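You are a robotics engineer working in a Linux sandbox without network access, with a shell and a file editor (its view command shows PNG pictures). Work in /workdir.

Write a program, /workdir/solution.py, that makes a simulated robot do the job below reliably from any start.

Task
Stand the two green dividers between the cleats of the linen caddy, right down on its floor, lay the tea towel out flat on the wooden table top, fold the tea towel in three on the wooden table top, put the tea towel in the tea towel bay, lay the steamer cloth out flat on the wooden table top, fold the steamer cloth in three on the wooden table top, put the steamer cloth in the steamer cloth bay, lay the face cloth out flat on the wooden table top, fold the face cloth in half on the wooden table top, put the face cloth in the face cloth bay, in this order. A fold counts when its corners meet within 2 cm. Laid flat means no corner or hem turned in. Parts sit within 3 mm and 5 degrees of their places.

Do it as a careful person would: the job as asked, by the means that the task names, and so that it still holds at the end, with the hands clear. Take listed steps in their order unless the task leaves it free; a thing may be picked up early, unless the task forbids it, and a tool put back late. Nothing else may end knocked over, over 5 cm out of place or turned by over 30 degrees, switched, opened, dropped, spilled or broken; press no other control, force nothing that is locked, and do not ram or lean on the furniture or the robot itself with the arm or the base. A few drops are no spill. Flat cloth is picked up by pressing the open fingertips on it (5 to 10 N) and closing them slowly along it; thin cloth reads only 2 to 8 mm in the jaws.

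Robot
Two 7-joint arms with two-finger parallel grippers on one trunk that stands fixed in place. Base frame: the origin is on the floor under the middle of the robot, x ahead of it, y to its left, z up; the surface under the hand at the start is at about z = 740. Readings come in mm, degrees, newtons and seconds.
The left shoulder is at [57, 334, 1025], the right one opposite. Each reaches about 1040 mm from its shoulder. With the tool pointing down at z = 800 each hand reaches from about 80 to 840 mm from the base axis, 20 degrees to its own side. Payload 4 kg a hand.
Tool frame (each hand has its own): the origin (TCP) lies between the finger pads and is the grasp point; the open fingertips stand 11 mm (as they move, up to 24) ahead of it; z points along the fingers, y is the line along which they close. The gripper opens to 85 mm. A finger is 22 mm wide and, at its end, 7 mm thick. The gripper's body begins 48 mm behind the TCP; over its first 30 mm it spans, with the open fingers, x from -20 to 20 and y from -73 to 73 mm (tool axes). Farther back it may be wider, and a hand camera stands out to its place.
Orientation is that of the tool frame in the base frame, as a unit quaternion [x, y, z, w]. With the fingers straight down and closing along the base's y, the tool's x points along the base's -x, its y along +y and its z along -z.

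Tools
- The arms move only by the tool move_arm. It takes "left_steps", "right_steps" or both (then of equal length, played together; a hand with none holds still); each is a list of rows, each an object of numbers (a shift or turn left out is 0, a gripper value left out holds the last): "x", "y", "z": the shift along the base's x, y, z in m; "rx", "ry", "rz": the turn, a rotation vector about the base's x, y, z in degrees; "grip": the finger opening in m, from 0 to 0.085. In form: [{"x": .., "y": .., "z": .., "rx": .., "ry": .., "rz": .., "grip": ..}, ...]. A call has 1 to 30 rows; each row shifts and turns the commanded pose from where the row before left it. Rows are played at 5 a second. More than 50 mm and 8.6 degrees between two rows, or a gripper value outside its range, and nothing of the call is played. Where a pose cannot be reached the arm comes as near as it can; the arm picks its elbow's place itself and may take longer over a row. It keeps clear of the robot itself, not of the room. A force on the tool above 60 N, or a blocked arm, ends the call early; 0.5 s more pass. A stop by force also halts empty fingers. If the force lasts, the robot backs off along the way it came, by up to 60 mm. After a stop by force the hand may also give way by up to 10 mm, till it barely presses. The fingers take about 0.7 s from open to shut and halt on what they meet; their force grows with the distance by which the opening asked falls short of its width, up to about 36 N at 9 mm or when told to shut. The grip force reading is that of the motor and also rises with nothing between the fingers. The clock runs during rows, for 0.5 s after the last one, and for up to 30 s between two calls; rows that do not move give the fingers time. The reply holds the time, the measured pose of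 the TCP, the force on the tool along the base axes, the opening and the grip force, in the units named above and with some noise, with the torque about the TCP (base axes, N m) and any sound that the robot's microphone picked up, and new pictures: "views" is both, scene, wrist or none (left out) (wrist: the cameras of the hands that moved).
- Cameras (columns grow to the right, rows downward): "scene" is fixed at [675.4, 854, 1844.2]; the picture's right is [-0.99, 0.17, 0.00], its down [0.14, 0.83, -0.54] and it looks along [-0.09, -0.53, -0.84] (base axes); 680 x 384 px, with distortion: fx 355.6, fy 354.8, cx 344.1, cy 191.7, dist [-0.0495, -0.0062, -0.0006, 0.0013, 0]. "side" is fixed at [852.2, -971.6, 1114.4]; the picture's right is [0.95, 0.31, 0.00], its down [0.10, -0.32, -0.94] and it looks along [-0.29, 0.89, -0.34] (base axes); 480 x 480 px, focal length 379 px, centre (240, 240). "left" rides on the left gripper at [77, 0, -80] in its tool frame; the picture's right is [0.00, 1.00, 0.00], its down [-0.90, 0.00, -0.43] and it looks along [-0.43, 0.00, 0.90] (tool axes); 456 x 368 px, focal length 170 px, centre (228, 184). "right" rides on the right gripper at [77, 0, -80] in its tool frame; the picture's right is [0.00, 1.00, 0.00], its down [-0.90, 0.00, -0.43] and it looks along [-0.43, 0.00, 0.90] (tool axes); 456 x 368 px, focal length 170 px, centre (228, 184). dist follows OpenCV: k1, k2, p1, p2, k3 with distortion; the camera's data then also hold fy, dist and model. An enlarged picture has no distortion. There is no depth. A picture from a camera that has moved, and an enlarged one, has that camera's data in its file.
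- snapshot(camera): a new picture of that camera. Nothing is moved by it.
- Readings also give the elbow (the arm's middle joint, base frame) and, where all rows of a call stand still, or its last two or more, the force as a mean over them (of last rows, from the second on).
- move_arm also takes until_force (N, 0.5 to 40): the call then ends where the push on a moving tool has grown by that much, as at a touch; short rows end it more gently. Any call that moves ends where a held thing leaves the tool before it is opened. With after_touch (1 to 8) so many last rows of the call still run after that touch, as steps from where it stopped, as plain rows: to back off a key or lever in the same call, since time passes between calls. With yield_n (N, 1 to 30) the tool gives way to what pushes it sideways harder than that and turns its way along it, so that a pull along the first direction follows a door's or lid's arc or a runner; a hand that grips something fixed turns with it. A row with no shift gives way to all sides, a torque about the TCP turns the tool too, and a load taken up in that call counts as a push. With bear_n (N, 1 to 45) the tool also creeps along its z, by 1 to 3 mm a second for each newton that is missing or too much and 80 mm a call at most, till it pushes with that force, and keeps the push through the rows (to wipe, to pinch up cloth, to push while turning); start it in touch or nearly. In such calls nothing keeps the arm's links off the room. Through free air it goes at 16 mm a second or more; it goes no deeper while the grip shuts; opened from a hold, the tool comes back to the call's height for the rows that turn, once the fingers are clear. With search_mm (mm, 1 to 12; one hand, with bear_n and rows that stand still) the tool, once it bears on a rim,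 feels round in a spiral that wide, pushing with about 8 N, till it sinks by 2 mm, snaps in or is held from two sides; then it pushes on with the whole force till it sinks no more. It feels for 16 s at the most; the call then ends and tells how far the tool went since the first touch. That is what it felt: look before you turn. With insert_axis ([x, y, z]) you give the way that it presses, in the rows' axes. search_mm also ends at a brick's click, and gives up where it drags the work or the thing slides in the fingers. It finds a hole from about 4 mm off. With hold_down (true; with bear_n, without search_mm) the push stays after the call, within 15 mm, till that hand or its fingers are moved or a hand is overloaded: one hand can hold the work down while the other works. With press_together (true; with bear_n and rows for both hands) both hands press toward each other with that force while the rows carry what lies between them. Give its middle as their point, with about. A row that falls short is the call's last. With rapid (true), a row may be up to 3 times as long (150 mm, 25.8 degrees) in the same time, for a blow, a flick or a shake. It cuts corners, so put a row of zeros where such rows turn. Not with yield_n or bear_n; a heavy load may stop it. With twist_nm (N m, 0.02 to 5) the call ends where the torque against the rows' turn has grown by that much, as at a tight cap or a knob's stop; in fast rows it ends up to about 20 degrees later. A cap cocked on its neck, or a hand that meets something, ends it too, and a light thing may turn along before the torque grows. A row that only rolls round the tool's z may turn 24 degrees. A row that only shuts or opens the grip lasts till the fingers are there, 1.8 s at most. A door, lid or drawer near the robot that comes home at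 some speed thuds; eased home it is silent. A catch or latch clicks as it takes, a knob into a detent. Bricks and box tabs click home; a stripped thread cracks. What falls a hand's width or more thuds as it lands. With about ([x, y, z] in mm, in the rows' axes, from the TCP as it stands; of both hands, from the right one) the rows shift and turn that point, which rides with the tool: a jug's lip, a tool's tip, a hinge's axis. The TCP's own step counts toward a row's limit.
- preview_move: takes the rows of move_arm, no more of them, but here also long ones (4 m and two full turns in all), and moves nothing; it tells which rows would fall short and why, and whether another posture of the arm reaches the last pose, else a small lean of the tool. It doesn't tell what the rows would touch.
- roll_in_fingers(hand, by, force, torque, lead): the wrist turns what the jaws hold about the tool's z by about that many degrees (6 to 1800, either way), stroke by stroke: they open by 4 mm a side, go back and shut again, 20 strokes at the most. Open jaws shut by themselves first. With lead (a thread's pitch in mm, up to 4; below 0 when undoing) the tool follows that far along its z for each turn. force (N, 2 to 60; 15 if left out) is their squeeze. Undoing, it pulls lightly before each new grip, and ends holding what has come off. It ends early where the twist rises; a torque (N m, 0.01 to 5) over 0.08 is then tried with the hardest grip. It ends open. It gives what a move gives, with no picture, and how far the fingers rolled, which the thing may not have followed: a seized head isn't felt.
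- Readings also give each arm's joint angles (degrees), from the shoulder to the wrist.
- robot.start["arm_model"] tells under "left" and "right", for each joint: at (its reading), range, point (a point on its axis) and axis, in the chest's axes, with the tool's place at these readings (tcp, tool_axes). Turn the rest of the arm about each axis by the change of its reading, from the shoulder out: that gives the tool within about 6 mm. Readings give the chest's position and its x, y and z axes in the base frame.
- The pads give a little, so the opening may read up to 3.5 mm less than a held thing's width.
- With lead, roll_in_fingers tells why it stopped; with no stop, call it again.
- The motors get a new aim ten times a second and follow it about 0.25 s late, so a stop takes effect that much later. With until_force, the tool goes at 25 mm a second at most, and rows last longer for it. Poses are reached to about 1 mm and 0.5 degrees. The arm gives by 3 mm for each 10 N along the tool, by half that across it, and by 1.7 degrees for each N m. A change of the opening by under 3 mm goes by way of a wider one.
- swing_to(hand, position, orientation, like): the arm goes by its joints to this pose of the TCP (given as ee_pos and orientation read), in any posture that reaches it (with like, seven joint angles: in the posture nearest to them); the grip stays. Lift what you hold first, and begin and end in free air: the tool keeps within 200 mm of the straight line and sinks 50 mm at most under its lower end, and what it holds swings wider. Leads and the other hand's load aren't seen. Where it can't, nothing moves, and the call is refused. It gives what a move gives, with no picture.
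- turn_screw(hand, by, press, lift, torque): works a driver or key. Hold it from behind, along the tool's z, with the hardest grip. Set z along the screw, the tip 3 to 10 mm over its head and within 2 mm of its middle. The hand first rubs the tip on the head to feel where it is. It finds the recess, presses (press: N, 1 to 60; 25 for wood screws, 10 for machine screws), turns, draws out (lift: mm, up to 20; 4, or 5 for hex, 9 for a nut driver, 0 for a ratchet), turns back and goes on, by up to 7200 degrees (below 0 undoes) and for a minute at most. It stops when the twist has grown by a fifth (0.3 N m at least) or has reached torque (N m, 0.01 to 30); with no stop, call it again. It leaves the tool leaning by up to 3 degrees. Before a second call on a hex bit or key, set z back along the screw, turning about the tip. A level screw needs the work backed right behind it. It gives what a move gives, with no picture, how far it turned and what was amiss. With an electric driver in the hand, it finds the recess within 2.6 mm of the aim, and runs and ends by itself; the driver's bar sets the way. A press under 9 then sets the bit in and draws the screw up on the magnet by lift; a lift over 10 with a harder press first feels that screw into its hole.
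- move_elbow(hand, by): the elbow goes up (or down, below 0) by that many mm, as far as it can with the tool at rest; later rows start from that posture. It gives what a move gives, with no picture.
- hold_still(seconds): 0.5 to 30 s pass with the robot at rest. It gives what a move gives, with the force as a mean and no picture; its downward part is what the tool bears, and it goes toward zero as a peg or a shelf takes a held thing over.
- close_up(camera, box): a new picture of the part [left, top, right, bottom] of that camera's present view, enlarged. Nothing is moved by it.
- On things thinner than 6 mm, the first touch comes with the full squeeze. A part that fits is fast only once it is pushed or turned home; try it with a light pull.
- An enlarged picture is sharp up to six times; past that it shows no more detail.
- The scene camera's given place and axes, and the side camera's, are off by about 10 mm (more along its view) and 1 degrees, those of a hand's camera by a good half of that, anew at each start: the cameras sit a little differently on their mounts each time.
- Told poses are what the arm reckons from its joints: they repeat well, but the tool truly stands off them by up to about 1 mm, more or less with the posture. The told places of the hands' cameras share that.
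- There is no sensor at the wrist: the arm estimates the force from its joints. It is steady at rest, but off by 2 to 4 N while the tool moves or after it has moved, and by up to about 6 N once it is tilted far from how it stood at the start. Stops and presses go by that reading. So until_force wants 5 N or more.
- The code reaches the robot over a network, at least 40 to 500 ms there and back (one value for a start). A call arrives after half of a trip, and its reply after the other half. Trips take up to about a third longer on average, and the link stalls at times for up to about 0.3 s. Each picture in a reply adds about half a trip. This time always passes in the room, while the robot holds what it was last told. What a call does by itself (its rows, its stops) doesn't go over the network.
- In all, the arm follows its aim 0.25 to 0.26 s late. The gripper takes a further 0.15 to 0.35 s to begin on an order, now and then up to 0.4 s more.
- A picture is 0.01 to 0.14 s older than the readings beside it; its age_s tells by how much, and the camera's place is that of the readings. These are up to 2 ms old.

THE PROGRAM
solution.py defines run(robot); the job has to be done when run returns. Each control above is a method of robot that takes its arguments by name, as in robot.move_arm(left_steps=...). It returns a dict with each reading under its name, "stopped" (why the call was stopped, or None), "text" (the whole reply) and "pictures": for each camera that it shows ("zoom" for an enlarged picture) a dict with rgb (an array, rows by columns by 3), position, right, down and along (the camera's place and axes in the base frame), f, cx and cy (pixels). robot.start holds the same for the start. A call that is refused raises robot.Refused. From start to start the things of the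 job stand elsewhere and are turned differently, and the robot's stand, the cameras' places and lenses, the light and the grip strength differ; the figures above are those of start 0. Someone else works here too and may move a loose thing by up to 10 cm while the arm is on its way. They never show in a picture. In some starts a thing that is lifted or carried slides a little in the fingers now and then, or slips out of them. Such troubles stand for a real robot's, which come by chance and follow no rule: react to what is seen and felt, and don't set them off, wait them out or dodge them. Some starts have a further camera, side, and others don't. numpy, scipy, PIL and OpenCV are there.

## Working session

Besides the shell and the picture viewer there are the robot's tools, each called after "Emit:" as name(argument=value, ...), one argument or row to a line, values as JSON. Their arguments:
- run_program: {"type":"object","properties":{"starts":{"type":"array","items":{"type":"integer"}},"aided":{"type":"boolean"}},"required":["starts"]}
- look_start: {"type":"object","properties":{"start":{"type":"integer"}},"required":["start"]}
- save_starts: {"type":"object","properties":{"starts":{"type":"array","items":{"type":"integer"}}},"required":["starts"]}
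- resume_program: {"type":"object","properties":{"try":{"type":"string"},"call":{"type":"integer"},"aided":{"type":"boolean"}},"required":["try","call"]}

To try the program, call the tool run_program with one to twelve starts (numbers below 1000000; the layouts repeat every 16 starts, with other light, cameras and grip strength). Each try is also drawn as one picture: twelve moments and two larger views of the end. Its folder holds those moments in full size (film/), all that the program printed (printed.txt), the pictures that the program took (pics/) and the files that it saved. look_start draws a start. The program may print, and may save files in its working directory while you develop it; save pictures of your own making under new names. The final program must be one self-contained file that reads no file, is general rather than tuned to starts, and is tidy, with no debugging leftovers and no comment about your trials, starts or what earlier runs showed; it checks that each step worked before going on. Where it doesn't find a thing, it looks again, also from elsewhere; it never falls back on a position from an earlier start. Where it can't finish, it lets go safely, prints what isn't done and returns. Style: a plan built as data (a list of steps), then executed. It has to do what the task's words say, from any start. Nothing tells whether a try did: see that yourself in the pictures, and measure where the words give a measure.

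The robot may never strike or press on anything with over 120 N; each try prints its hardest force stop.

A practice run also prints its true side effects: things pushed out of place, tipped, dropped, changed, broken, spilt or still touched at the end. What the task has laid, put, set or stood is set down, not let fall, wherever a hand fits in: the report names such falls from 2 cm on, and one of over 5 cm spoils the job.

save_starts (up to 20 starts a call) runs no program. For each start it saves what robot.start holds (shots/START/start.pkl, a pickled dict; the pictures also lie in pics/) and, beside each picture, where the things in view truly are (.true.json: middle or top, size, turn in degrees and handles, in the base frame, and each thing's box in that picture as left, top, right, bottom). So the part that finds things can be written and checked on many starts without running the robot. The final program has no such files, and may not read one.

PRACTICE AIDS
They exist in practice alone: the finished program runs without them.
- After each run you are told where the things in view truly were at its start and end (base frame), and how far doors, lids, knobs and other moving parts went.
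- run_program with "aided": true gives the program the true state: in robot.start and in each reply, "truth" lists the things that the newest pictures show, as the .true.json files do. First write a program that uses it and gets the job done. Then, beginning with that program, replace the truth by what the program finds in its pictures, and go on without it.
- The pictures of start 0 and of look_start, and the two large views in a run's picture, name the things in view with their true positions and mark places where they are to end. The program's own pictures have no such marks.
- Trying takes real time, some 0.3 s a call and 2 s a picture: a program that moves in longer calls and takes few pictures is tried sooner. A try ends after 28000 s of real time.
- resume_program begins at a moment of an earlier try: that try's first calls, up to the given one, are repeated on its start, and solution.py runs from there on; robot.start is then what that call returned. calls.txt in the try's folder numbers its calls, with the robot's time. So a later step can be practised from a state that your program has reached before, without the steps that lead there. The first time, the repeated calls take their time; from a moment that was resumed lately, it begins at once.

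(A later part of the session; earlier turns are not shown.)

Emit:
run_program(
  starts=[0,1,2,3,4,5,6,7,8,9,10,11],
  aided=true,
)

```text
start 0: the program ran to its end; ended at 79 s after 31 calls; force stops 0; side effects: none; picture: runs/006_start0/film.png
truly, at the start (base frame, mm): caddy divider middle [584.0, 6.0, 761.0], turned 3.0 degrees; caddy divider middle [542.0, -59.0, 761.0], turned -1.0 degrees; tea towel middle [402.0, 385.0, 756.0], its own corners [[360.0, 509.0, 759.0], [326.0, 453.0, 741.0], [536.0, 284.0, 741.0], [403.0, 390.0, 768.0]], 26% lying open; wooden table top top [651.0, 150.0, 740.0], turned -90.0 degrees; tea towel bay top [434.0, -260.0, 746.0], turned -90.0 degrees; steamer cloth middle [671.0, 411.0, 756.0], its own corners [[641.0, 472.0, 743.0], [671.0, 373.0, 741.0], [701.0, 314.0, 741.0], [711.0, 525.0, 741.0]], 32% lying open; steamer cloth bay top [588.0, -260.0, 746.0], turned -90.0 degrees; face cloth middle [764.0, 107.0, 757.0], its own corners [[705.0, 182.0, 743.0], [727.0, 60.0, 743.0], [847.0, 4.0, 743.0], [809.0, 192.0, 744.0]], 34% lying open; face cloth bay top [738.0, -260.0, 746.0], turned -90.0 degrees; linen caddy middle [584.0, -260.0, 762.0], turned -90.0 degrees
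truly, at the end (base frame, mm): caddy divider middle [652.0, -261.0, 767.0], turned 89.0 degrees; caddy divider middle [542.0, -59.0, 761.0], turned -1.0 degrees; tea towel middle [402.0, 385.0, 756.0], its own corners [[360.0, 509.0, 759.0], [326.0, 453.0, 741.0], [536.0, 284.0, 741.0], [403.0, 390.0, 768.0]], 26% lying open; wooden table top top [651.0, 150.0, 740.0], turned -90.0 degrees; tea towel bay top [434.0, -260.0, 746.0], turned -91.0 degrees; steamer cloth middle [671.0, 411.0, 756.0], its own corners [[641.0, 472.0, 743.0], [671.0, 373.0, 741.0], [701.0, 314.0, 741.0], [711.0, 525.0, 741.0]], 32% lying open; steamer cloth bay top [587.0, -261.0, 746.0], turned -91.0 degrees; face cloth middle [764.0, 107.0, 757.0], its own corners [[705.0, 182.0, 743.0], [727.0, 60.0, 743.0], [847.0, 4.0, 743.0], [809.0, 192.0, 744.0]], 34% lying open; face cloth bay top [737.0, -263.0, 746.0], turned -91.0 degrees; linen caddy middle [584.0, -261.0, 762.0], turned -91.0 degrees; orange t-shirt middle [657.0, -663.0, 778.0], its own corners (two of the hem, then the upper outer ends) [[641.0, -706.0, 746.0], [644.0, -640.0, 746.0], [640.0, -573.0, 746.0], [696.0, -721.0, 746.0]], the middle of its top edge [661.0, -626.0, 793.0], 18% lying open; washing basket middle [553.0, -655.0, 777.0], turned -90.0 degrees; orange t-shirt middle [455.0, -644.0, 777.0], its own corners (two of the hem, then the upper outer ends) [[385.0, -646.0, 747.0], [446.0, -647.0, 746.0], [485.0, -741.0, 746.0], [398.0, -566.0, 751.0]], the middle of its top edge [540.0, -643.0, 748.0], 19% lying open
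z 739.3 [ 1.8 -2.5  2.7 -0.4  0.3 -0.2] [ 0.4 -3.2  2.  -0.2  0.2  0.2]
FAIL Trouble('the arm did not get there: out of reach')

start 1: the program ran to its end; ended at 300 s after 158 calls; force stops 0; side effects: none; picture: runs/006_start1/film.png
truly, at the start (base frame, mm): caddy divider middle [426.0, 251.0, 761.0], turned -7.0 degrees; caddy divider middle [562.0, 132.0, 761.0], turned 7.0 degrees; tea towel middle [367.0, 515.0, 755.0], its own corners [[320.0, 645.0, 767.0], [302.0, 588.0, 742.0], [484.0, 471.0, 741.0], [397.0, 474.0, 757.0]], 25% lying open; wooden table top top [601.0, 300.0, 740.0], turned -90.0 degrees; tea towel bay top [384.0, -110.0, 746.0], turned -90.0 degrees; steamer cloth middle [616.0, 584.0, 759.0], its own corners [[567.0, 629.0, 741.0], [621.0, 532.0, 741.0], [577.0, 552.0, 796.0], [621.0, 700.0, 741.0]], 25% lying open; steamer cloth bay top [538.0, -110.0, 746.0], turned -90.0 degrees; face cloth middle [761.0, 302.0, 759.0], its own corners [[675.0, 337.0, 743.0], [718.0, 263.0, 744.0], [882.0, 239.0, 743.0], [752.0, 400.0, 745.0]], 37% lying open; face cloth bay top [688.0, -110.0, 746.0], turned -90.0 degrees; orange t-shirt middle [607.0, -513.0, 778.0], its own corners (two of the hem, then the upper outer ends) [[591.0, -556.0, 746.0], [594.0, -490.0, 746.0], [590.0, -423.0, 746.0], [646.0, -571.0, 746.0]], the middle of its top edge [611.0, -476.0, 793.0], 18% lying open; washing basket middle [503.0, -505.0, 777.0], turned -90.0 degrees; orange t-shirt middle [405.0, -494.0, 777.0], its own corners (two of the hem, then the upper outer ends) [[335.0, -496.0, 747.0], [396.0, -497.0, 746.0], [435.0, -591.0, 746.0], [348.0, -416.0, 751.0]], the middle of its top edge [490.0, -493.0, 748.0], 19% lying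 open; linen caddy middle [534.0, -110.0, 762.0], turned -90.0 degrees
truly, at the end (base frame, mm): caddy divider middle [473.0, -111.0, 767.0], turned 90.0 degrees; caddy divider middle [603.0, -109.0, 767.0], turned 90.0 degrees; tea towel middle [367.0, 515.0, 755.0], its own corners [[320.0, 645.0, 767.0], [302.0, 588.0, 742.0], [480.0, 471.0, 741.0], [396.0, 474.0, 758.0]], 25% lying open; wooden table top top [601.0, 300.0, 740.0], turned -90.0 degrees; tea towel bay top [385.0, -110.0, 746.0], turned -90.0 degrees; steamer cloth middle [527.0, -122.0, 752.0], its own corners [[564.0, 3.0, 758.0], [554.0, -230.0, 771.0], [500.0, -249.0, 753.0], [532.0, -10.0, 752.0]], 32% lying open; steamer cloth bay top [538.0, -110.0, 746.0], turned -90.0 degrees; face cloth middle [768.0, 302.0, 759.0], its own corners [[672.0, 330.0, 743.0], [737.0, 246.0, 743.0], [902.0, 243.0, 743.0], [751.0, 399.0, 745.0]], 40% lying open; face cloth bay top [688.0, -110.0, 746.0], turned -90.0 degrees; linen caddy middle [535.0, -110.0, 762.0], turned -90.0 degrees; orange t-shirt middle [405.0, -494.0, 777.0], its own corners (two of the hem, then the upper outer ends) [[335.0, -496.0, 747.0], [396.0, -497.0, 746.0], [435.0, -591.0, 746.0], [348.0, -416.0, 751.0]], the middle of its top edge [490.0, -493.0, 748.0], 19% lying open; washing basket middle [503.0, -505.0, 777.0], turned -90.0 degrees
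z 740.0 [-2.7  2.5 -1.2 -0.4 -0.2  0.2] [ 4.2 -3.6 -6.1 -0.1 -0.1 -0.1]
far True [562.4 132.7] 7.1 [ 534.9 -109.7] 0.04
near True [426.7 251.5] -7.1 [ 534.8 -109.8] 0.05
steamer cloth 0
passes 5 0.94 t 235
done t 300

start 2: the program ran to its end; ended at 126 s after 45 calls; force stops 0; side effects: none; picture: runs/006_start2/film.png
truly, at the start (base frame, mm): caddy divider middle [420.0, 173.0, 761.0], turned 34.0 degrees; caddy divider middle [408.0, 49.0, 761.0], turned 4.0 degrees; tea towel middle [320.0, 447.0, 756.0], its own corners [[240.0, 563.0, 764.0], [222.0, 504.0, 741.0], [462.0, 391.0, 741.0], [444.0, 418.0, 741.0]], 27% lying open; wooden table top top [551.0, 250.0, 740.0], turned -90.0 degrees; tea towel bay top [335.0, -160.0, 746.0], turned -90.0 degrees; steamer cloth middle [621.0, 489.0, 755.0], its own corners [[607.0, 542.0, 741.0], [587.0, 441.0, 748.0], [626.0, 411.0, 748.0], [686.0, 595.0, 741.0]], 32% lying open; steamer cloth bay top [488.0, -160.0, 746.0], turned -90.0 degrees; face cloth middle [654.0, 217.0, 760.0], its own corners [[579.0, 281.0, 743.0], [602.0, 180.0, 743.0], [777.0, 137.0, 743.0], [698.0, 306.0, 744.0]], 34% lying open; face cloth bay top [638.0, -160.0, 746.0], turned -90.0 degrees; linen caddy middle [485.0, -160.0, 762.0], turned -90.0 degrees
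truly, at the end (base frame, mm): caddy divider middle [556.0, -161.0, 783.0], turned 90.0 degrees; caddy divider middle [405.0, 50.0, 761.0], turned 3.0 degrees; tea towel middle [320.0, 447.0, 756.0], its own corners [[240.0, 563.0, 764.0], [222.0, 504.0, 741.0], [462.0, 391.0, 741.0], [444.0, 418.0, 741.0]], 27% lying open; wooden table top top [551.0, 250.0, 740.0], turned -90.0 degrees; tea towel bay top [337.0, -160.0, 746.0], turned -90.0 degrees; steamer cloth middle [621.0, 489.0, 755.0], its own corners [[607.0, 542.0, 741.0], [587.0, 441.0, 748.0], [626.0, 411.0, 748.0], [686.0, 595.0, 741.0]], 32% lying open; steamer cloth bay top [491.0, -160.0, 746.0], turned -90.0 degrees; face cloth middle [654.0, 217.0, 760.0], its own corners [[579.0, 281.0, 743.0], [602.0, 180.0, 743.0], [777.0, 137.0, 743.0], [698.0, 306.0, 744.0]], 34% lying open; face cloth bay top [641.0, -160.0, 746.0], turned -90.0 degrees; linen caddy middle [487.0, -160.0, 762.0], turned -90.0 degrees
z 740.3 [-2.3  1.2 -3.5  0.1  0.5  0.1] [ 2.5 -4.6 -0.  -0.1  0.   0.7]
far False [419.7 172.9] 33.7 [ 485.3 -159.8] -0.24
FAIL Trouble('the arm did not get there: stopped in row 7 (right hand): the held thing left the tool; the commanded pose is now the measured one')

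start 3: the program ran to its end; ended at 171 s after 70 calls; force stops 0; side effects: none; picture: runs/006_start3/film.png
truly, at the start (base frame, mm): caddy divider middle [476.0, 71.0, 761.0], turned 150.0 degrees; caddy divider middle [514.0, -41.0, 761.0], turned 2.0 degrees; tea towel middle [415.0, 406.0, 758.0], its own corners [[346.0, 520.0, 757.0], [331.0, 460.0, 741.0], [543.0, 317.0, 741.0], [433.0, 394.0, 783.0]], 24% lying open; wooden table top top [651.0, 150.0, 740.0], turned -90.0 degrees; tea towel bay top [435.0, -260.0, 746.0], turned -90.0 degrees; steamer cloth middle [718.0, 440.0, 759.0], its own corners [[654.0, 492.0, 741.0], [718.0, 381.0, 741.0], [682.0, 395.0, 765.0], [717.0, 546.0, 741.0]], 25% lying open; steamer cloth bay top [588.0, -260.0, 746.0], turned -90.0 degrees; face cloth middle [782.0, 155.0, 759.0], its own corners [[708.0, 220.0, 743.0], [729.0, 123.0, 743.0], [881.0, 51.0, 743.0], [809.0, 252.0, 744.0]], 38% lying open; face cloth bay top [738.0, -260.0, 746.0], turned -90.0 degrees; orange t-shirt middle [455.0, -644.0, 777.0], its own corners (two of the hem, then the upper outer ends) [[385.0, -646.0, 747.0], [446.0, -647.0, 746.0], [485.0, -741.0, 746.0], [398.0, -565.0, 751.0]], the middle of its top edge [541.0, -643.0, 748.0], 19% lying open; washing basket middle [553.0, -655.0, 777.0], turned -90.0 degrees; orange t-shirt middle [657.0, -663.0, 778.0], its own corners (two of the hem, then the upper outer ends) [[641.0, -706.0, 746.0], [644.0, -640.0, 746.0], [640.0, -573.0, 746.0], [696.0, -721.0, 746.0]], the middle of its top edge [661.0, -626.0, 793.0], 18% lying open; linen caddy middle [585.0, -260.0, 762.0], turned -90.0 degrees
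truly, at the end (base frame, mm): caddy divider middle [650.0, -260.0, 767.0], turned 90.0 degrees; caddy divider middle [520.0, -259.0, 767.0], turned 90.0 degrees; tea towel middle [591.0, 83.0, 751.0], its own corners [[422.0, 5.0, 741.0], [511.0, 158.0, 741.0], [810.0, 98.0, 744.0], [587.0, 48.0, 742.0]], 37% lying open; wooden table top top [651.0, 150.0, 740.0], turned -90.0 degrees; tea towel bay top [431.0, -260.0, 746.0], turned -90.0 degrees; steamer cloth middle [718.0, 440.0, 759.0], its own corners [[654.0, 492.0, 741.0], [718.0, 381.0, 741.0], [682.0, 395.0, 765.0], [717.0, 546.0, 741.0]], 25% lying open; steamer cloth bay top [585.0, -260.0, 746.0], turned -90.0 degrees; face cloth middle [562.0, 585.0, 751.0], its own corners [[435.0, 572.0, 743.0], [651.0, 608.0, 743.0], [701.0, 641.0, 744.0], [575.0, 624.0, 743.0]], 45% lying open; face cloth bay top [735.0, -260.0, 746.0], turned -90.0 degrees; linen caddy middle [581.0, -260.0, 762.0], turned -90.0 degrees
z 739.7 [ -2.4   1.9 -11.9  -0.6   0.1  -0.3] [ 1.4  3.1 -1.5  0.1 -0.4 -0.9]
far True [475.8  71.4] -30.4 [ 584.4 -259.3] 0.03
near True [513.9 -40.6] 2.4 [ 584.6 -259.3] 0.15
tea towel 1
FAIL Trouble('the arm did not get there: out of reach')

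start 4: the program ran to its end; ended at 128 s after 39 calls; force stops 0; side effects: none; picture: runs/006_start4/film.png
truly, at the start (base frame, mm): caddy divider middle [580.0, 105.0, 761.0], turned 67.0 degrees; caddy divider middle [509.0, -76.0, 761.0], turned 1.0 degrees; tea towel middle [465.0, 367.0, 755.0], its own corners [[434.0, 487.0, 753.0], [397.0, 436.0, 743.0], [597.0, 297.0, 741.0], [467.0, 351.0, 744.0]], 25% lying open; wooden table top top [651.0, 150.0, 740.0], turned -90.0 degrees; tea towel bay top [434.0, -260.0, 746.0], turned -90.0 degrees; steamer cloth middle [714.0, 398.0, 761.0], its own corners [[652.0, 428.0, 741.0], [705.0, 347.0, 741.0], [689.0, 361.0, 795.0], [735.0, 491.0, 741.0]], 22% lying open; steamer cloth bay top [588.0, -260.0, 746.0], turned -90.0 degrees; face cloth middle [828.0, 183.0, 759.0], its own corners [[763.0, 253.0, 743.0], [771.0, 155.0, 744.0], [916.0, 70.0, 743.0], [868.0, 277.0, 745.0]], 38% lying open; face cloth bay top [738.0, -260.0, 746.0], turned -90.0 degrees; orange t-shirt middle [455.0, -644.0, 777.0], its own corners (two of the hem, then the upper outer ends) [[385.0, -646.0, 747.0], [446.0, -647.0, 746.0], [485.0, -741.0, 746.0], [398.0, -566.0, 751.0]], the middle of its top edge [540.0, -643.0, 748.0], 19% lying open; washing basket middle [553.0, -655.0, 777.0], turned -90.0 degrees; orange t-shirt middle [657.0, -663.0, 778.0], its own corners (two of the hem, then the upper outer ends) [[641.0, -706.0, 746.0], [644.0, -640.0, 746.0], [640.0, -573.0, 746.0], [696.0, -721.0, 746.0]], the middle of its top edge [661.0, -626.0, 793.0], 18% lying open
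truly, at the end (base frame, mm): caddy divider middle [659.0, -222.0, 790.0], turned 90.0 degrees; caddy divider middle [509.0, -76.0, 761.0], turned 1.0 degrees; tea towel middle [465.0, 367.0, 755.0], its own corners [[434.0, 487.0, 753.0], [397.0, 436.0, 743.0], [597.0, 297.0, 741.0], [467.0, 351.0, 744.0]], 25% lying open; wooden table top top [651.0, 150.0, 740.0], turned -90.0 degrees; tea towel bay top [434.0, -260.0, 746.0], turned -90.0 degrees; steamer cloth middle [714.0, 398.0, 761.0], its own corners [[652.0, 428.0, 741.0], [705.0, 347.0, 741.0], [689.0, 361.0, 795.0], [735.0, 491.0, 741.0]], 22% lying open; steamer cloth bay top [588.0, -260.0, 746.0], turned -90.0 degrees; face cloth middle [828.0, 183.0, 759.0], its own corners [[763.0, 253.0, 743.0], [771.0, 155.0, 744.0], [916.0, 70.0, 743.0], [868.0, 277.0, 745.0]], 38% lying open; face cloth bay top [738.0, -260.0, 746.0], turned -90.0 degrees; linen caddy middle [584.0, -260.0, 762.0], turned -90.0 degrees
z 739.9 [ 6.1 -4.6  6.1  0.   0.3  0.6] [-2.4  2.  -6.   0.  -0.2  0.6]
far False [565.7  68.4] 66.7 [ 585.3 -260.4] -0.01
FAIL Trouble('the arm did not get there: out of reach')

start 5: the program ran to its end; ended at 115 s after 33 calls; force stops 0; side effects: none; picture: runs/006_start5/film.png
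truly, at the start (base frame, mm): caddy divider middle [547.0, 46.0, 761.0], turned -5.0 degrees; caddy divider middle [498.0, -22.0, 761.0], turned -3.0 degrees; tea towel middle [363.0, 430.0, 756.0], its own corners [[322.0, 560.0, 759.0], [284.0, 508.0, 744.0], [470.0, 331.0, 748.0], [470.0, 354.0, 741.0]], 26% lying open; wooden table top top [601.0, 200.0, 740.0], turned -90.0 degrees; tea towel bay top [384.0, -210.0, 746.0], turned -90.0 degrees; steamer cloth middle [640.0, 528.0, 758.0], its own corners [[587.0, 549.0, 741.0], [645.0, 464.0, 741.0], [691.0, 495.0, 741.0], [610.0, 642.0, 741.0]], 29% lying open; steamer cloth bay top [538.0, -210.0, 746.0], turned -90.0 degrees; face cloth middle [668.0, 241.0, 757.0], its own corners [[565.0, 260.0, 743.0], [632.0, 195.0, 751.0], [805.0, 211.0, 743.0], [634.0, 334.0, 744.0]], 39% lying open; face cloth bay top [688.0, -210.0, 746.0], turned -90.0 degrees; linen caddy middle [534.0, -210.0, 762.0], turned -90.0 degrees
truly, at the end (base frame, mm): caddy divider middle [608.0, -212.0, 787.0], turned 93.0 degrees; caddy divider middle [498.0, -22.0, 761.0], turned -3.0 degrees; tea towel middle [363.0, 430.0, 756.0], its own corners [[322.0, 560.0, 759.0], [284.0, 508.0, 744.0], [470.0, 331.0, 748.0], [470.0, 354.0, 741.0]], 26% lying open; wooden table top top [601.0, 200.0, 740.0], turned -90.0 degrees; tea towel bay top [388.0, -221.0, 746.0], turned -88.0 degrees; steamer cloth middle [640.0, 528.0, 758.0], its own corners [[587.0, 549.0, 741.0], [645.0, 464.0, 741.0], [691.0, 495.0, 741.0], [610.0, 642.0, 741.0]], 29% lying open; steamer cloth bay top [542.0, -215.0, 746.0], turned -88.0 degrees; face cloth middle [668.0, 241.0, 757.0], its own corners [[565.0, 260.0, 743.0], [632.0, 195.0, 751.0],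 [805.0, 211.0, 743.0], [634.0, 334.0, 744.0]], 39% lying open; face cloth bay top [692.0, -209.0, 746.0], turned -88.0 degrees; linen caddy middle [538.0, -215.0, 762.0], turned -88.0 degrees; orange t-shirt middle [607.0, -613.0, 778.0], its own corners (two of the hem, then the upper outer ends) [[591.0, -656.0, 746.0], [594.0, -590.0, 746.0], [590.0, -523.0, 746.0], [646.0, -671.0, 746.0]], the middle of its top edge [611.0, -576.0, 793.0], 18% lying open; washing basket middle [503.0, -605.0, 777.0], turned -90.0 degrees; orange t-shirt middle [405.0, -594.0, 777.0], its own corners (two of the hem, then the upper outer ends) [[335.0, -596.0, 747.0], [396.0, -597.0, 746.0], [435.0, -691.0, 746.0], [348.0, -516.0, 751.0]], the middle of its top edge [490.0, -593.0, 748.0], 19% lying open
z 740.1 [-1.7 -0.8 -9.8 -0.1 -0.6 -0.1] [1.4 2.2 6.4 0.  0.5 0. ]
FAIL Trouble('the arm did not get there: out of reach')

start 6: the program ran to its end; ended at 108 s after 34 calls; force stops 0; side effects: none; picture: runs/006_start6/film.png
truly, at the start (base frame, mm): caddy divider middle [638.0, 50.0, 761.0], turned 29.0 degrees; caddy divider middle [594.0, -53.0, 761.0], turned 1.0 degrees; tea towel middle [397.0, 398.0, 758.0], its own corners [[362.0, 526.0, 764.0], [331.0, 481.0, 742.0], [524.0, 283.0, 741.0], [468.0, 286.0, 745.0]], 23% lying open; wooden table top top [651.0, 150.0, 740.0], turned -90.0 degrees; tea towel bay top [435.0, -260.0, 746.0], turned -90.0 degrees; steamer cloth middle [640.0, 405.0, 754.0], its own corners [[609.0, 462.0, 743.0], [598.0, 364.0, 744.0], [661.0, 293.0, 741.0], [700.0, 517.0, 741.0]], 36% lying open; steamer cloth bay top [588.0, -260.0, 746.0], turned -90.0 degrees; face cloth middle [801.0, 165.0, 759.0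], its own corners [[695.0, 177.0, 743.0], [785.0, 100.0, 748.0], [938.0, 113.0, 745.0], [796.0, 268.0, 744.0]], 38% lying open; face cloth bay top [738.0, -260.0, 746.0], turned -90.0 degrees; linen caddy middle [585.0, -260.0, 762.0], turned -90.0 degrees
truly, at the end (base frame, mm): caddy divider middle [659.0, -233.0, 789.0], turned 91.0 degrees; caddy divider middle [594.0, -53.0, 761.0], turned 1.0 degrees; tea towel middle [397.0, 398.0, 758.0], its own corners [[362.0, 526.0, 764.0], [331.0, 481.0, 742.0], [524.0, 283.0, 741.0], [468.0, 286.0, 745.0]], 23% lying open; wooden table top top [651.0, 150.0, 740.0], turned -90.0 degrees; tea towel bay top [435.0, -260.0, 746.0], turned -90.0 degrees; steamer cloth middle [640.0, 405.0, 754.0], its own corners [[609.0, 462.0, 743.0], [598.0, 364.0, 744.0], [661.0, 293.0, 741.0], [700.0, 517.0, 741.0]], 36% lying open; steamer cloth bay top [588.0, -260.0, 746.0], turned -90.0 degrees; face cloth middle [801.0, 165.0, 759.0], its own corners [[695.0, 177.0, 743.0], [785.0, 100.0, 748.0], [938.0, 113.0, 745.0], [796.0, 268.0, 744.0]], 38% lying open; face cloth bay top [738.0, -260.0, 746.0], turned -90.0 degrees; linen caddy middle [585.0, -260.0, 762.0], turned -90.0 degrees; washing basket middle [553.0, -655.0, 777.0], turned -90.0 degrees; orange t-shirt middle [455.0, -644.0, 777.0], its own corners (two of the hem, then the upper outer ends) [[385.0, -646.0, 747.0], [446.0, -647.0, 746.0], [485.0, -741.0, 746.0], [398.0, -565.0, 751.0]], the middle of its top edge [541.0, -643.0, 748.0], 19% lying open; orange t-shirt middle [657.0, -663.0, 778.0], its own corners (two of the hem, then the upper outer ends) [[641.0, -706.0, 746.0], [644.0, -640.0, 746.0], [640.0, -573.0, 746.0], [696.0, -721.0, 746.0]], the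 middle of its top edge [661.0, -626.0, 793.0], 18% lying open
z 739.7 [-0.6 -3.2 -2.3  0.1  0.5  0. ] [-0.9 -3.8 -7.1  0.  -0.3  0.3]
far False [616.8  38.7] 28.8 [ 584.6 -259.2] 0.06
FAIL Trouble('the arm did not get there: out of reach')

start 7: the program ran to its end; ended at 248 s after 99 calls; force stops 1, the hardest at 66 N; side effects: none; picture: runs/006_start7/film.png
truly, at the start (base frame, mm): caddy divider middle [504.0, 109.0, 761.0], turned -173.0 degrees; caddy divider middle [558.0, -17.0, 761.0], turned -5.0 degrees; tea towel middle [406.0, 363.0, 757.0], its own corners [[392.0, 504.0, 767.0], [369.0, 453.0, 741.0], [503.0, 223.0, 741.0], [414.0, 363.0, 771.0]], 26% lying open; wooden table top top [651.0, 150.0, 740.0], turned -90.0 degrees; tea towel bay top [434.0, -260.0, 746.0], turned -90.0 degrees; steamer cloth middle [706.0, 446.0, 756.0], its own corners [[651.0, 488.0, 741.0], [715.0, 391.0, 741.0], [674.0, 430.0, 771.0], [670.0, 555.0, 741.0]], 26% lying open; steamer cloth bay top [588.0, -260.0, 746.0], turned -90.0 degrees; face cloth middle [773.0, 215.0, 759.0], its own corners [[691.0, 268.0, 743.0], [725.0, 174.0, 743.0], [896.0, 134.0, 743.0], [789.0, 313.0, 744.0]], 38% lying open; face cloth bay top [738.0, -260.0, 746.0], turned -90.0 degrees; linen caddy middle [584.0, -260.0, 762.0], turned -90.0 degrees
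truly, at the end (base frame, mm): caddy divider middle [737.0, 133.0, 773.0], turned -15.0 degrees; caddy divider middle [720.0, 202.0, 773.0], turned -171.0 degrees; tea towel middle [344.0, 377.0, 751.0], its own corners [[409.0, 506.0, 749.0], [377.0, 462.0, 741.0], [302.0, 219.0, 726.0], [339.0, 369.0, 770.0]], 26% lying open; wooden table top top [651.0, 150.0, 740.0], turned -90.0 degrees; tea towel bay top [754.0, -14.0, 751.0], turned 9.0 degrees; steamer cloth middle [484.0, 194.0, 755.0], its own corners [[367.0, 134.0, 741.0], [465.0, 216.0, 741.0], [626.0, 215.0, 753.0], [452.0, 235.0, 748.0]], 31% lying open; steamer cloth bay top [730.0, 138.0, 751.0], turned 9.0 degrees; face cloth middle [891.0, 272.0, 754.0], its own corners [[895.0, 386.0, 743.0], [836.0, 319.0, 743.0], [855.0, 118.0, 745.0], [952.0, 306.0, 745.0]], 35% lying open; face cloth bay top [707.0, 286.0, 751.0], turned 9.0 degrees; linen caddy middle [730.0, 134.0, 768.0], turned 9.0 degrees; orange t-shirt middle [455.0, -644.0, 777.0], its own corners (two of the hem, then the upper outer ends) [[385.0, -646.0, 747.0], [446.0, -647.0, 746.0], [485.0, -741.0, 746.0], [398.0, -566.0, 751.0]], the middle of its top edge [540.0, -643.0, 748.0], 19% lying open; washing basket middle [553.0, -655.0, 777.0], turned -90.0 degrees; orange t-shirt middle [657.0, -663.0, 778.0], its own corners (two of the hem, then the upper outer ends) [[641.0, -706.0, 746.0], [644.0, -640.0, 746.0], [640.0, -573.0, 746.0], [696.0, -721.0, 746.0]], the middle of its top edge [661.0, -626.0, 793.0], 18% lying open
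z 739.9 [ 0.1  4.1 -3.1 -0.3 -0.8  0.2] [ -2.9   0.9 -11.9   0.4  -0.3   0.4]
far True [557.9 -18.2] -4.8 [ 583.5 -260.5] -0.27
near False [504.1 108.3] 6.9 [ 583.3 -260. ] -0.21
steamer cloth 2
FAIL Trouble('the hands would meet')

start 8: the program ran to its end; ended at 312 s after 92 calls; force stops 0; side effects: linen face is still touched; picture: runs/006_start8/film.png
truly, at the start (base frame, mm): caddy divider middle [606.0, 52.0, 761.0], turned 1.0 degrees; caddy divider middle [589.0, -37.0, 761.0], turned -17.0 degrees; tea towel middle [465.0, 367.0, 755.0], its own corners [[434.0, 487.0, 753.0], [397.0, 436.0, 743.0], [597.0, 297.0, 741.0], [467.0, 351.0, 744.0]], 25% lying open; wooden table top top [651.0, 150.0, 740.0], turned -90.0 degrees; tea towel bay top [434.0, -260.0, 746.0], turned -90.0 degrees; steamer cloth middle [713.0, 391.0, 757.0], its own corners [[665.0, 445.0, 742.0], [687.0, 337.0, 741.0], [752.0, 311.0, 741.0], [760.0, 499.0, 741.0]], 31% lying open; steamer cloth bay top [588.0, -260.0, 746.0], turned -90.0 degrees; face cloth middle [757.0, 186.0, 759.0], its own corners [[681.0, 234.0, 745.0], [717.0, 137.0, 743.0], [886.0, 116.0, 743.0], [769.0, 284.0, 744.0]], 36% lying open; face cloth bay top [738.0, -260.0, 746.0], turned -90.0 degrees; linen caddy middle [584.0, -260.0, 762.0], turned -90.0 degrees
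truly, at the end (base frame, mm): caddy divider middle [651.0, -245.0, 767.0], turned 91.0 degrees; caddy divider middle [519.0, -255.0, 787.0], turned 92.0 degrees; tea towel middle [465.0, 367.0, 755.0], its own corners [[434.0, 487.0, 753.0], [397.0, 436.0, 743.0], [597.0, 297.0, 741.0], [467.0, 351.0, 744.0]], 25% lying open; wooden table top top [651.0, 150.0, 740.0], turned -90.0 degrees; tea towel bay top [432.0, -250.0, 746.0], turned -89.0 degrees; steamer cloth middle [713.0, 391.0, 757.0], its own corners [[665.0, 445.0, 742.0], [687.0, 337.0, 741.0], [752.0, 311.0, 741.0], [760.0, 499.0, 741.0]], 31% lying open; steamer cloth bay top [586.0, -246.0, 746.0], turned -89.0 degrees; face cloth middle [757.0, 202.0, 753.0], its own corners [[654.0, 238.0, 743.0], [717.0, 137.0, 743.0], [895.0, 125.0, 743.0], [767.0, 295.0, 754.0]], 50% lying open; face cloth bay top [736.0, -242.0, 746.0], turned -89.0 degrees
z 740.1 [ 7.3  4.4  3.   0.   0.1 -0.3] [-3.8  0.2 -1.7 -0.3  0.1  0.4]
far True [606.8  52.8] 1.1 [ 584.4 -259.6] 0.13
near False [589.4 -37.2] -16.9 [ 580.9 -252.6] 1.63
face cloth 2
FAIL Trouble("unreachable [('right', array([676., 230., 820.]), -113)]")

start 9: the program ran to its end; ended at 101 s after 33 calls; force stops 0; side effects: none; picture: runs/006_start9/film.png
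truly, at the start (base frame, mm): caddy divider middle [559.0, 160.0, 761.0], turned -16.0 degrees; caddy divider middle [578.0, 41.0, 761.0], turned 4.0 degrees; tea towel middle [430.0, 497.0, 758.0], its own corners [[405.0, 617.0, 760.0], [377.0, 571.0, 742.0], [530.0, 399.0, 745.0], [433.0, 499.0, 793.0]], 25% lying open; wooden table top top [651.0, 250.0, 740.0], turned -90.0 degrees; tea towel bay top [434.0, -160.0, 746.0], turned -90.0 degrees; steamer cloth middle [719.0, 465.0, 755.0], its own corners [[681.0, 523.0, 742.0], [717.0, 411.0, 741.0], [740.0, 363.0, 741.0], [762.0, 576.0, 741.0]], 32% lying open; steamer cloth bay top [588.0, -160.0, 746.0], turned -90.0 degrees; face cloth middle [773.0, 246.0, 759.0], its own corners [[694.0, 297.0, 743.0], [725.0, 207.0, 743.0], [896.0, 167.0, 743.0], [783.0, 345.0, 744.0]], 38% lying open; face cloth bay top [738.0, -160.0, 746.0], turned -90.0 degrees; linen caddy middle [584.0, -160.0, 762.0], turned -90.0 degrees
truly, at the end (base frame, mm): caddy divider middle [660.0, -174.0, 788.0], turned 90.0 degrees; caddy divider middle [578.0, 41.0, 761.0], turned 4.0 degrees; tea towel middle [430.0, 497.0, 758.0], its own corners [[405.0, 617.0, 760.0], [377.0, 571.0, 742.0], [530.0, 399.0, 745.0], [433.0, 499.0, 793.0]], 25% lying open; wooden table top top [651.0, 250.0, 740.0], turned -90.0 degrees; tea towel bay top [436.0, -159.0, 746.0], turned -90.0 degrees; steamer cloth middle [719.0, 465.0, 755.0], its own corners [[681.0, 523.0, 742.0], [717.0, 411.0, 741.0], [740.0, 363.0, 741.0], [762.0, 576.0, 741.0]], 32% lying open; steamer cloth bay top [589.0, -159.0, 746.0], turned -90.0 degrees; face cloth middle [773.0, 246.0, 759.0], its own corners [[694.0, 297.0, 743.0], [725.0, 207.0, 743.0], [896.0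, 167.0, 743.0], [783.0, 345.0, 744.0]], 38% lying open; face cloth bay top [739.0, -160.0, 746.0], turned -90.0 degrees; linen caddy middle [586.0, -159.0, 762.0], turned -90.0 degrees; orange t-shirt middle [657.0, -563.0, 778.0], its own corners (two of the hem, then the upper outer ends) [[641.0, -606.0, 746.0], [644.0, -540.0, 746.0], [640.0, -473.0, 746.0], [696.0, -621.0, 746.0]], the middle of its top edge [661.0, -526.0, 793.0], 18% lying open; washing basket middle [553.0, -555.0, 777.0], turned -90.0 degrees; orange t-shirt middle [455.0, -544.0, 777.0], its own corners (two of the hem, then the upper outer ends) [[385.0, -546.0, 747.0], [446.0, -547.0, 746.0], [485.0, -641.0, 746.0], [398.0, -466.0, 751.0]], the middle of its top edge [540.0, -543.0, 748.0], 19% lying open
z 739.3 [-4.1  6.4  2.1 -0.4  0.4  0.1] [-3.1 -3.2  7.4  0.2  0.1  0.1]
FAIL Trouble('the arm did not get there: out of reach')

start 10: the program ran to its end; ended at 128 s after 45 calls; force stops 0; side effects: none; picture: runs/006_start10/film.png
truly, at the start (base frame, mm): caddy divider middle [467.0, 26.0, 761.0], turned 18.0 degrees; caddy divider middle [410.0, -64.0, 761.0], turned -6.0 degrees; tea towel middle [318.0, 371.0, 755.0], its own corners [[253.0, 483.0, 766.0], [230.0, 434.0, 744.0], [435.0, 281.0, 741.0], [345.0, 349.0, 761.0]], 27% lying open; wooden table top top [551.0, 150.0, 740.0], turned -90.0 degrees; tea towel bay top [334.0, -260.0, 746.0], turned -90.0 degrees; steamer cloth middle [620.0, 392.0, 762.0], its own corners [[565.0, 442.0, 742.0], [616.0, 334.0, 741.0], [595.0, 338.0, 757.0], [650.0, 480.0, 741.0]], 21% lying open; steamer cloth bay top [488.0, -260.0, 746.0], turned -90.0 degrees; face cloth middle [649.0, 131.0, 758.0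], its own corners [[563.0, 165.0, 743.0], [611.0, 76.0, 745.0], [784.0, 76.0, 743.0], [652.0, 231.0, 744.0]], 38% lying open; face cloth bay top [638.0, -260.0, 746.0], turned -90.0 degrees; linen caddy middle [484.0, -260.0, 762.0], turned -90.0 degrees
truly, at the end (base frame, mm): caddy divider middle [558.0, -263.0, 767.0], turned 81.0 degrees; caddy divider middle [410.0, -65.0, 761.0], turned -5.0 degrees; tea towel middle [318.0, 371.0, 755.0], its own corners [[253.0, 483.0, 766.0], [230.0, 434.0, 744.0], [435.0, 281.0, 741.0], [345.0, 349.0, 761.0]], 27% lying open; wooden table top top [551.0, 150.0, 740.0], turned -90.0 degrees; tea towel bay top [323.0, -254.0, 746.0], turned -92.0 degrees; steamer cloth middle [620.0, 392.0, 762.0], its own corners [[565.0, 442.0, 742.0], [616.0, 334.0, 741.0], [595.0, 338.0, 757.0], [650.0, 480.0, 741.0]], 21% lying open; steamer cloth bay top [477.0, -259.0, 746.0], turned -92.0 degrees; face cloth middle [649.0, 131.0, 758.0], its own corners [[563.0, 165.0, 743.0], [610.0, 78.0, 744.0], [784.0, 76.0, 743.0], [652.0, 231.0, 744.0]], 38% lying open; face cloth bay top [627.0, -265.0, 746.0], turned -92.0 degrees; linen caddy middle [473.0, -259.0, 762.0], turned -92.0 degrees
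z 740.2 [  4.5  -5.4 -12.2  -0.1   0.7   0.3] [ -1.3   6.2 -14.4  -0.3   0.3  -0.2]
far True [466.5  25.1] 18.3 [ 482.8 -259.9] 0.07
FAIL Trouble('the arm did not get there: stopped in row 7 (right hand): the held thing left the tool; the commanded pose is now the measured one')

start 11: the program ran to its end; ended at 140 s after 47 calls; force stops 0; side effects: none; picture: runs/006_start11/film.png
truly, at the start (base frame, mm): caddy divider middle [557.0, 190.0, 761.0], turned 170.0 degrees; caddy divider middle [445.0, 60.0, 761.0], turned -4.0 degrees; tea towel middle [313.0, 431.0, 757.0], its own corners [[309.0, 552.0, 759.0], [256.0, 518.0, 743.0], [401.0, 314.0, 741.0], [330.0, 435.0, 781.0]], 24% lying open; wooden table top top [551.0, 250.0, 740.0], turned -90.0 degrees; tea towel bay top [334.0, -160.0, 746.0], turned -90.0 degrees; steamer cloth middle [615.0, 507.0, 759.0], its own corners [[549.0, 548.0, 741.0], [629.0, 462.0, 741.0], [576.0, 481.0, 763.0], [584.0, 613.0, 741.0]], 25% lying open; steamer cloth bay top [488.0, -160.0, 746.0], turned -90.0 degrees; face cloth middle [657.0, 286.0, 759.0], its own corners [[581.0, 334.0, 745.0], [617.0, 237.0, 743.0], [786.0, 216.0, 743.0], [669.0, 384.0, 744.0]], 36% lying open; face cloth bay top [638.0, -160.0, 746.0], turned -90.0 degrees; linen caddy middle [484.0, -160.0, 762.0], turned -90.0 degrees
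truly, at the end (base frame, mm): caddy divider middle [554.0, -163.0, 767.0], turned -90.0 degrees; caddy divider middle [422.0, -163.0, 787.0], turned 90.0 degrees; tea towel middle [313.0, 431.0, 757.0], its own corners [[309.0, 552.0, 759.0], [256.0, 518.0, 743.0], [401.0, 314.0, 741.0], [330.0, 435.0, 781.0]], 24% lying open; wooden table top top [551.0, 250.0, 740.0], turned -90.0 degrees; tea towel bay top [335.0, -161.0, 746.0], turned -91.0 degrees; steamer cloth middle [615.0, 507.0, 759.0], its own corners [[549.0, 548.0, 741.0], [629.0, 462.0, 741.0], [576.0, 481.0, 763.0], [584.0, 613.0, 741.0]], 25% lying open; steamer cloth bay top [489.0, -163.0, 746.0], turned -91.0 degrees; face cloth middle [657.0, 286.0, 759.0], its own corners [[581.0, 334.0, 745.0], [617.0, 237.0, 743.0], [786.0, 216.0, 743.0], [669.0, 384.0, 744.0]], 36% lying open; face cloth bay top [639.0, -164.0, 746.0], turned -91.0 degrees; linen caddy middle [485.0, -163.0, 762.0], turned -91.0 degrees; orange t-shirt middle [355.0, -544.0, 777.0], its own corners (two of the hem, then the upper outer ends) [[285.0, -546.0, 747.0], [346.0, -547.0, 746.0], [385.0, -641.0, 746.0], [298.0, -466.0, 751.0]], the middle of its top edge [440.0, -543.0, 748.0], 19% lying open; washing basket middle [453.0, -555.0, 777.0], turned -90.0 degrees; orange t-shirt middle [557.0, -563.0, 778.0], its own corners (two of the hem, then the upper outer ends) [[541.0, -606.0, 746.0], [544.0, -540.0, 746.0], [540.0, -473.0, 746.0], [596.0, -621.0, 746.0]], the middle of its top edge [561.0, -526.0, 793.0], 18% lying open
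z 739.5 [ 5.4 -4.8 -3.9  0.4 -0.4 -0.1] [ 2.8  2.9  4.2  0.1  0.2 -0.4]
far True [555.9 190.2] -10.0 [ 482.7 -160. ] 0.29
FAIL Trouble('the arm did not get there: out of reach')
```

```bash
cd /workdir; cat runs/006_start5/log.txt | cut -c1-330 | tail -48; grep -h "out of reach," runs/006_start*/log.txt | cut -c1-220
```

```text
clock: 96.5
left_ee_pos: [597.7, 392.1, 936.4]
left_orientation: [0.793, -0.609, 0.002, -0.002]
left_force: [1.4, -1.5, 0.6]
left_mean force: [1.03, 0.39, -0.67]
left_wrist_torque: [0.19, 0.2, 0.1]
left_opening: 0.0
left_finger_force: 26.4
left_joint angles: [-24.0, 40.3, -32.1, 75.1, 21.4, 70.3, 66.0]
left_elbow: [304.0, 444.9, 1348.2]
right_ee_pos: [601.2, -208.4, 806.5]
right_orientation: [0.694, 0.72, 0.001, 0.001]
right_force: [-2.4, -4.3, 7.5]
right_mean force: [0.5, 0.48, 6.06]
right_wris
HOME [-0.5  0.6 16.4]
  #32 t=113.4 real=270 move_arm 2 {'bear_n': 14} R [607.5, -211.9, 805.9] F[0.6, 3.9, 5.3] o12.0/32 j[1, 49, -20, 80, 18, 53, 68]
clock: 113.4
left_ee_pos: [597.8, 392.1, 936.2]
left_orientation: [0.793, -0.609, 0.002, -0.002]
left_force: [2.2, -0.2, -1.5]
left_mean force: [1.47, -0.41, -0.4]
left_wrist_torque: [0.05, 0.19, 0.1]
left_opening: 0.0
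left_finger_force: 26.2
left_joint angles: [-23.9, 40.3, -32.1, 75.1, 21.4, 70.3, 66.0]
left_elbow: [304.0, 444.9, 1348.2]
right_ee_pos: [607.5, -211.9, 805.9]
right_orientation: [0.688, 0.725, 0.007, -0.001]
right_force: [0.6, 3.9, 5.3]
right_mean force: [-2.17, -0.88, 6.5]
right
  #33 t=115.1 real=274 move_arm 3  R [605.1, -217.0, 871.6] F[-1.0, -1.7, -2.2] o30.0/0 j[0, 44, -21, 77, 16, 62, 70]
Traceback (most recent call last):
  File "solution.py", line 931, in run
    try: main(Spy(robot), K)
         ~~~~^^^^^^^^^^^^^^^
  File "solution.py", line 900, in main
    top, home = seat_divider(b, slot)
                ~~~~~~~~~~~~^^^^^^^^^
  File "solution.py", line 654, in seat_divider
    arms.go({"right": [Pose(grip=30.0), raised(arms.aim["right"], 70)]})
    ~~~~~~~^^^^^^^^^^^^^^^^^^^^^^^^^^^^^^^^^^^^^^^^^^^^^^^^^^^^^^^^^^^^^
  File "solution.py", line 214, in go
    raise Trouble("the arm did not get there: %s" % (self.state["stopped"] or "out of reach"))
<run_path>.Trouble: the arm did not get there: out of reach

FAIL Trouble('the arm did not get there: out of reach')
```

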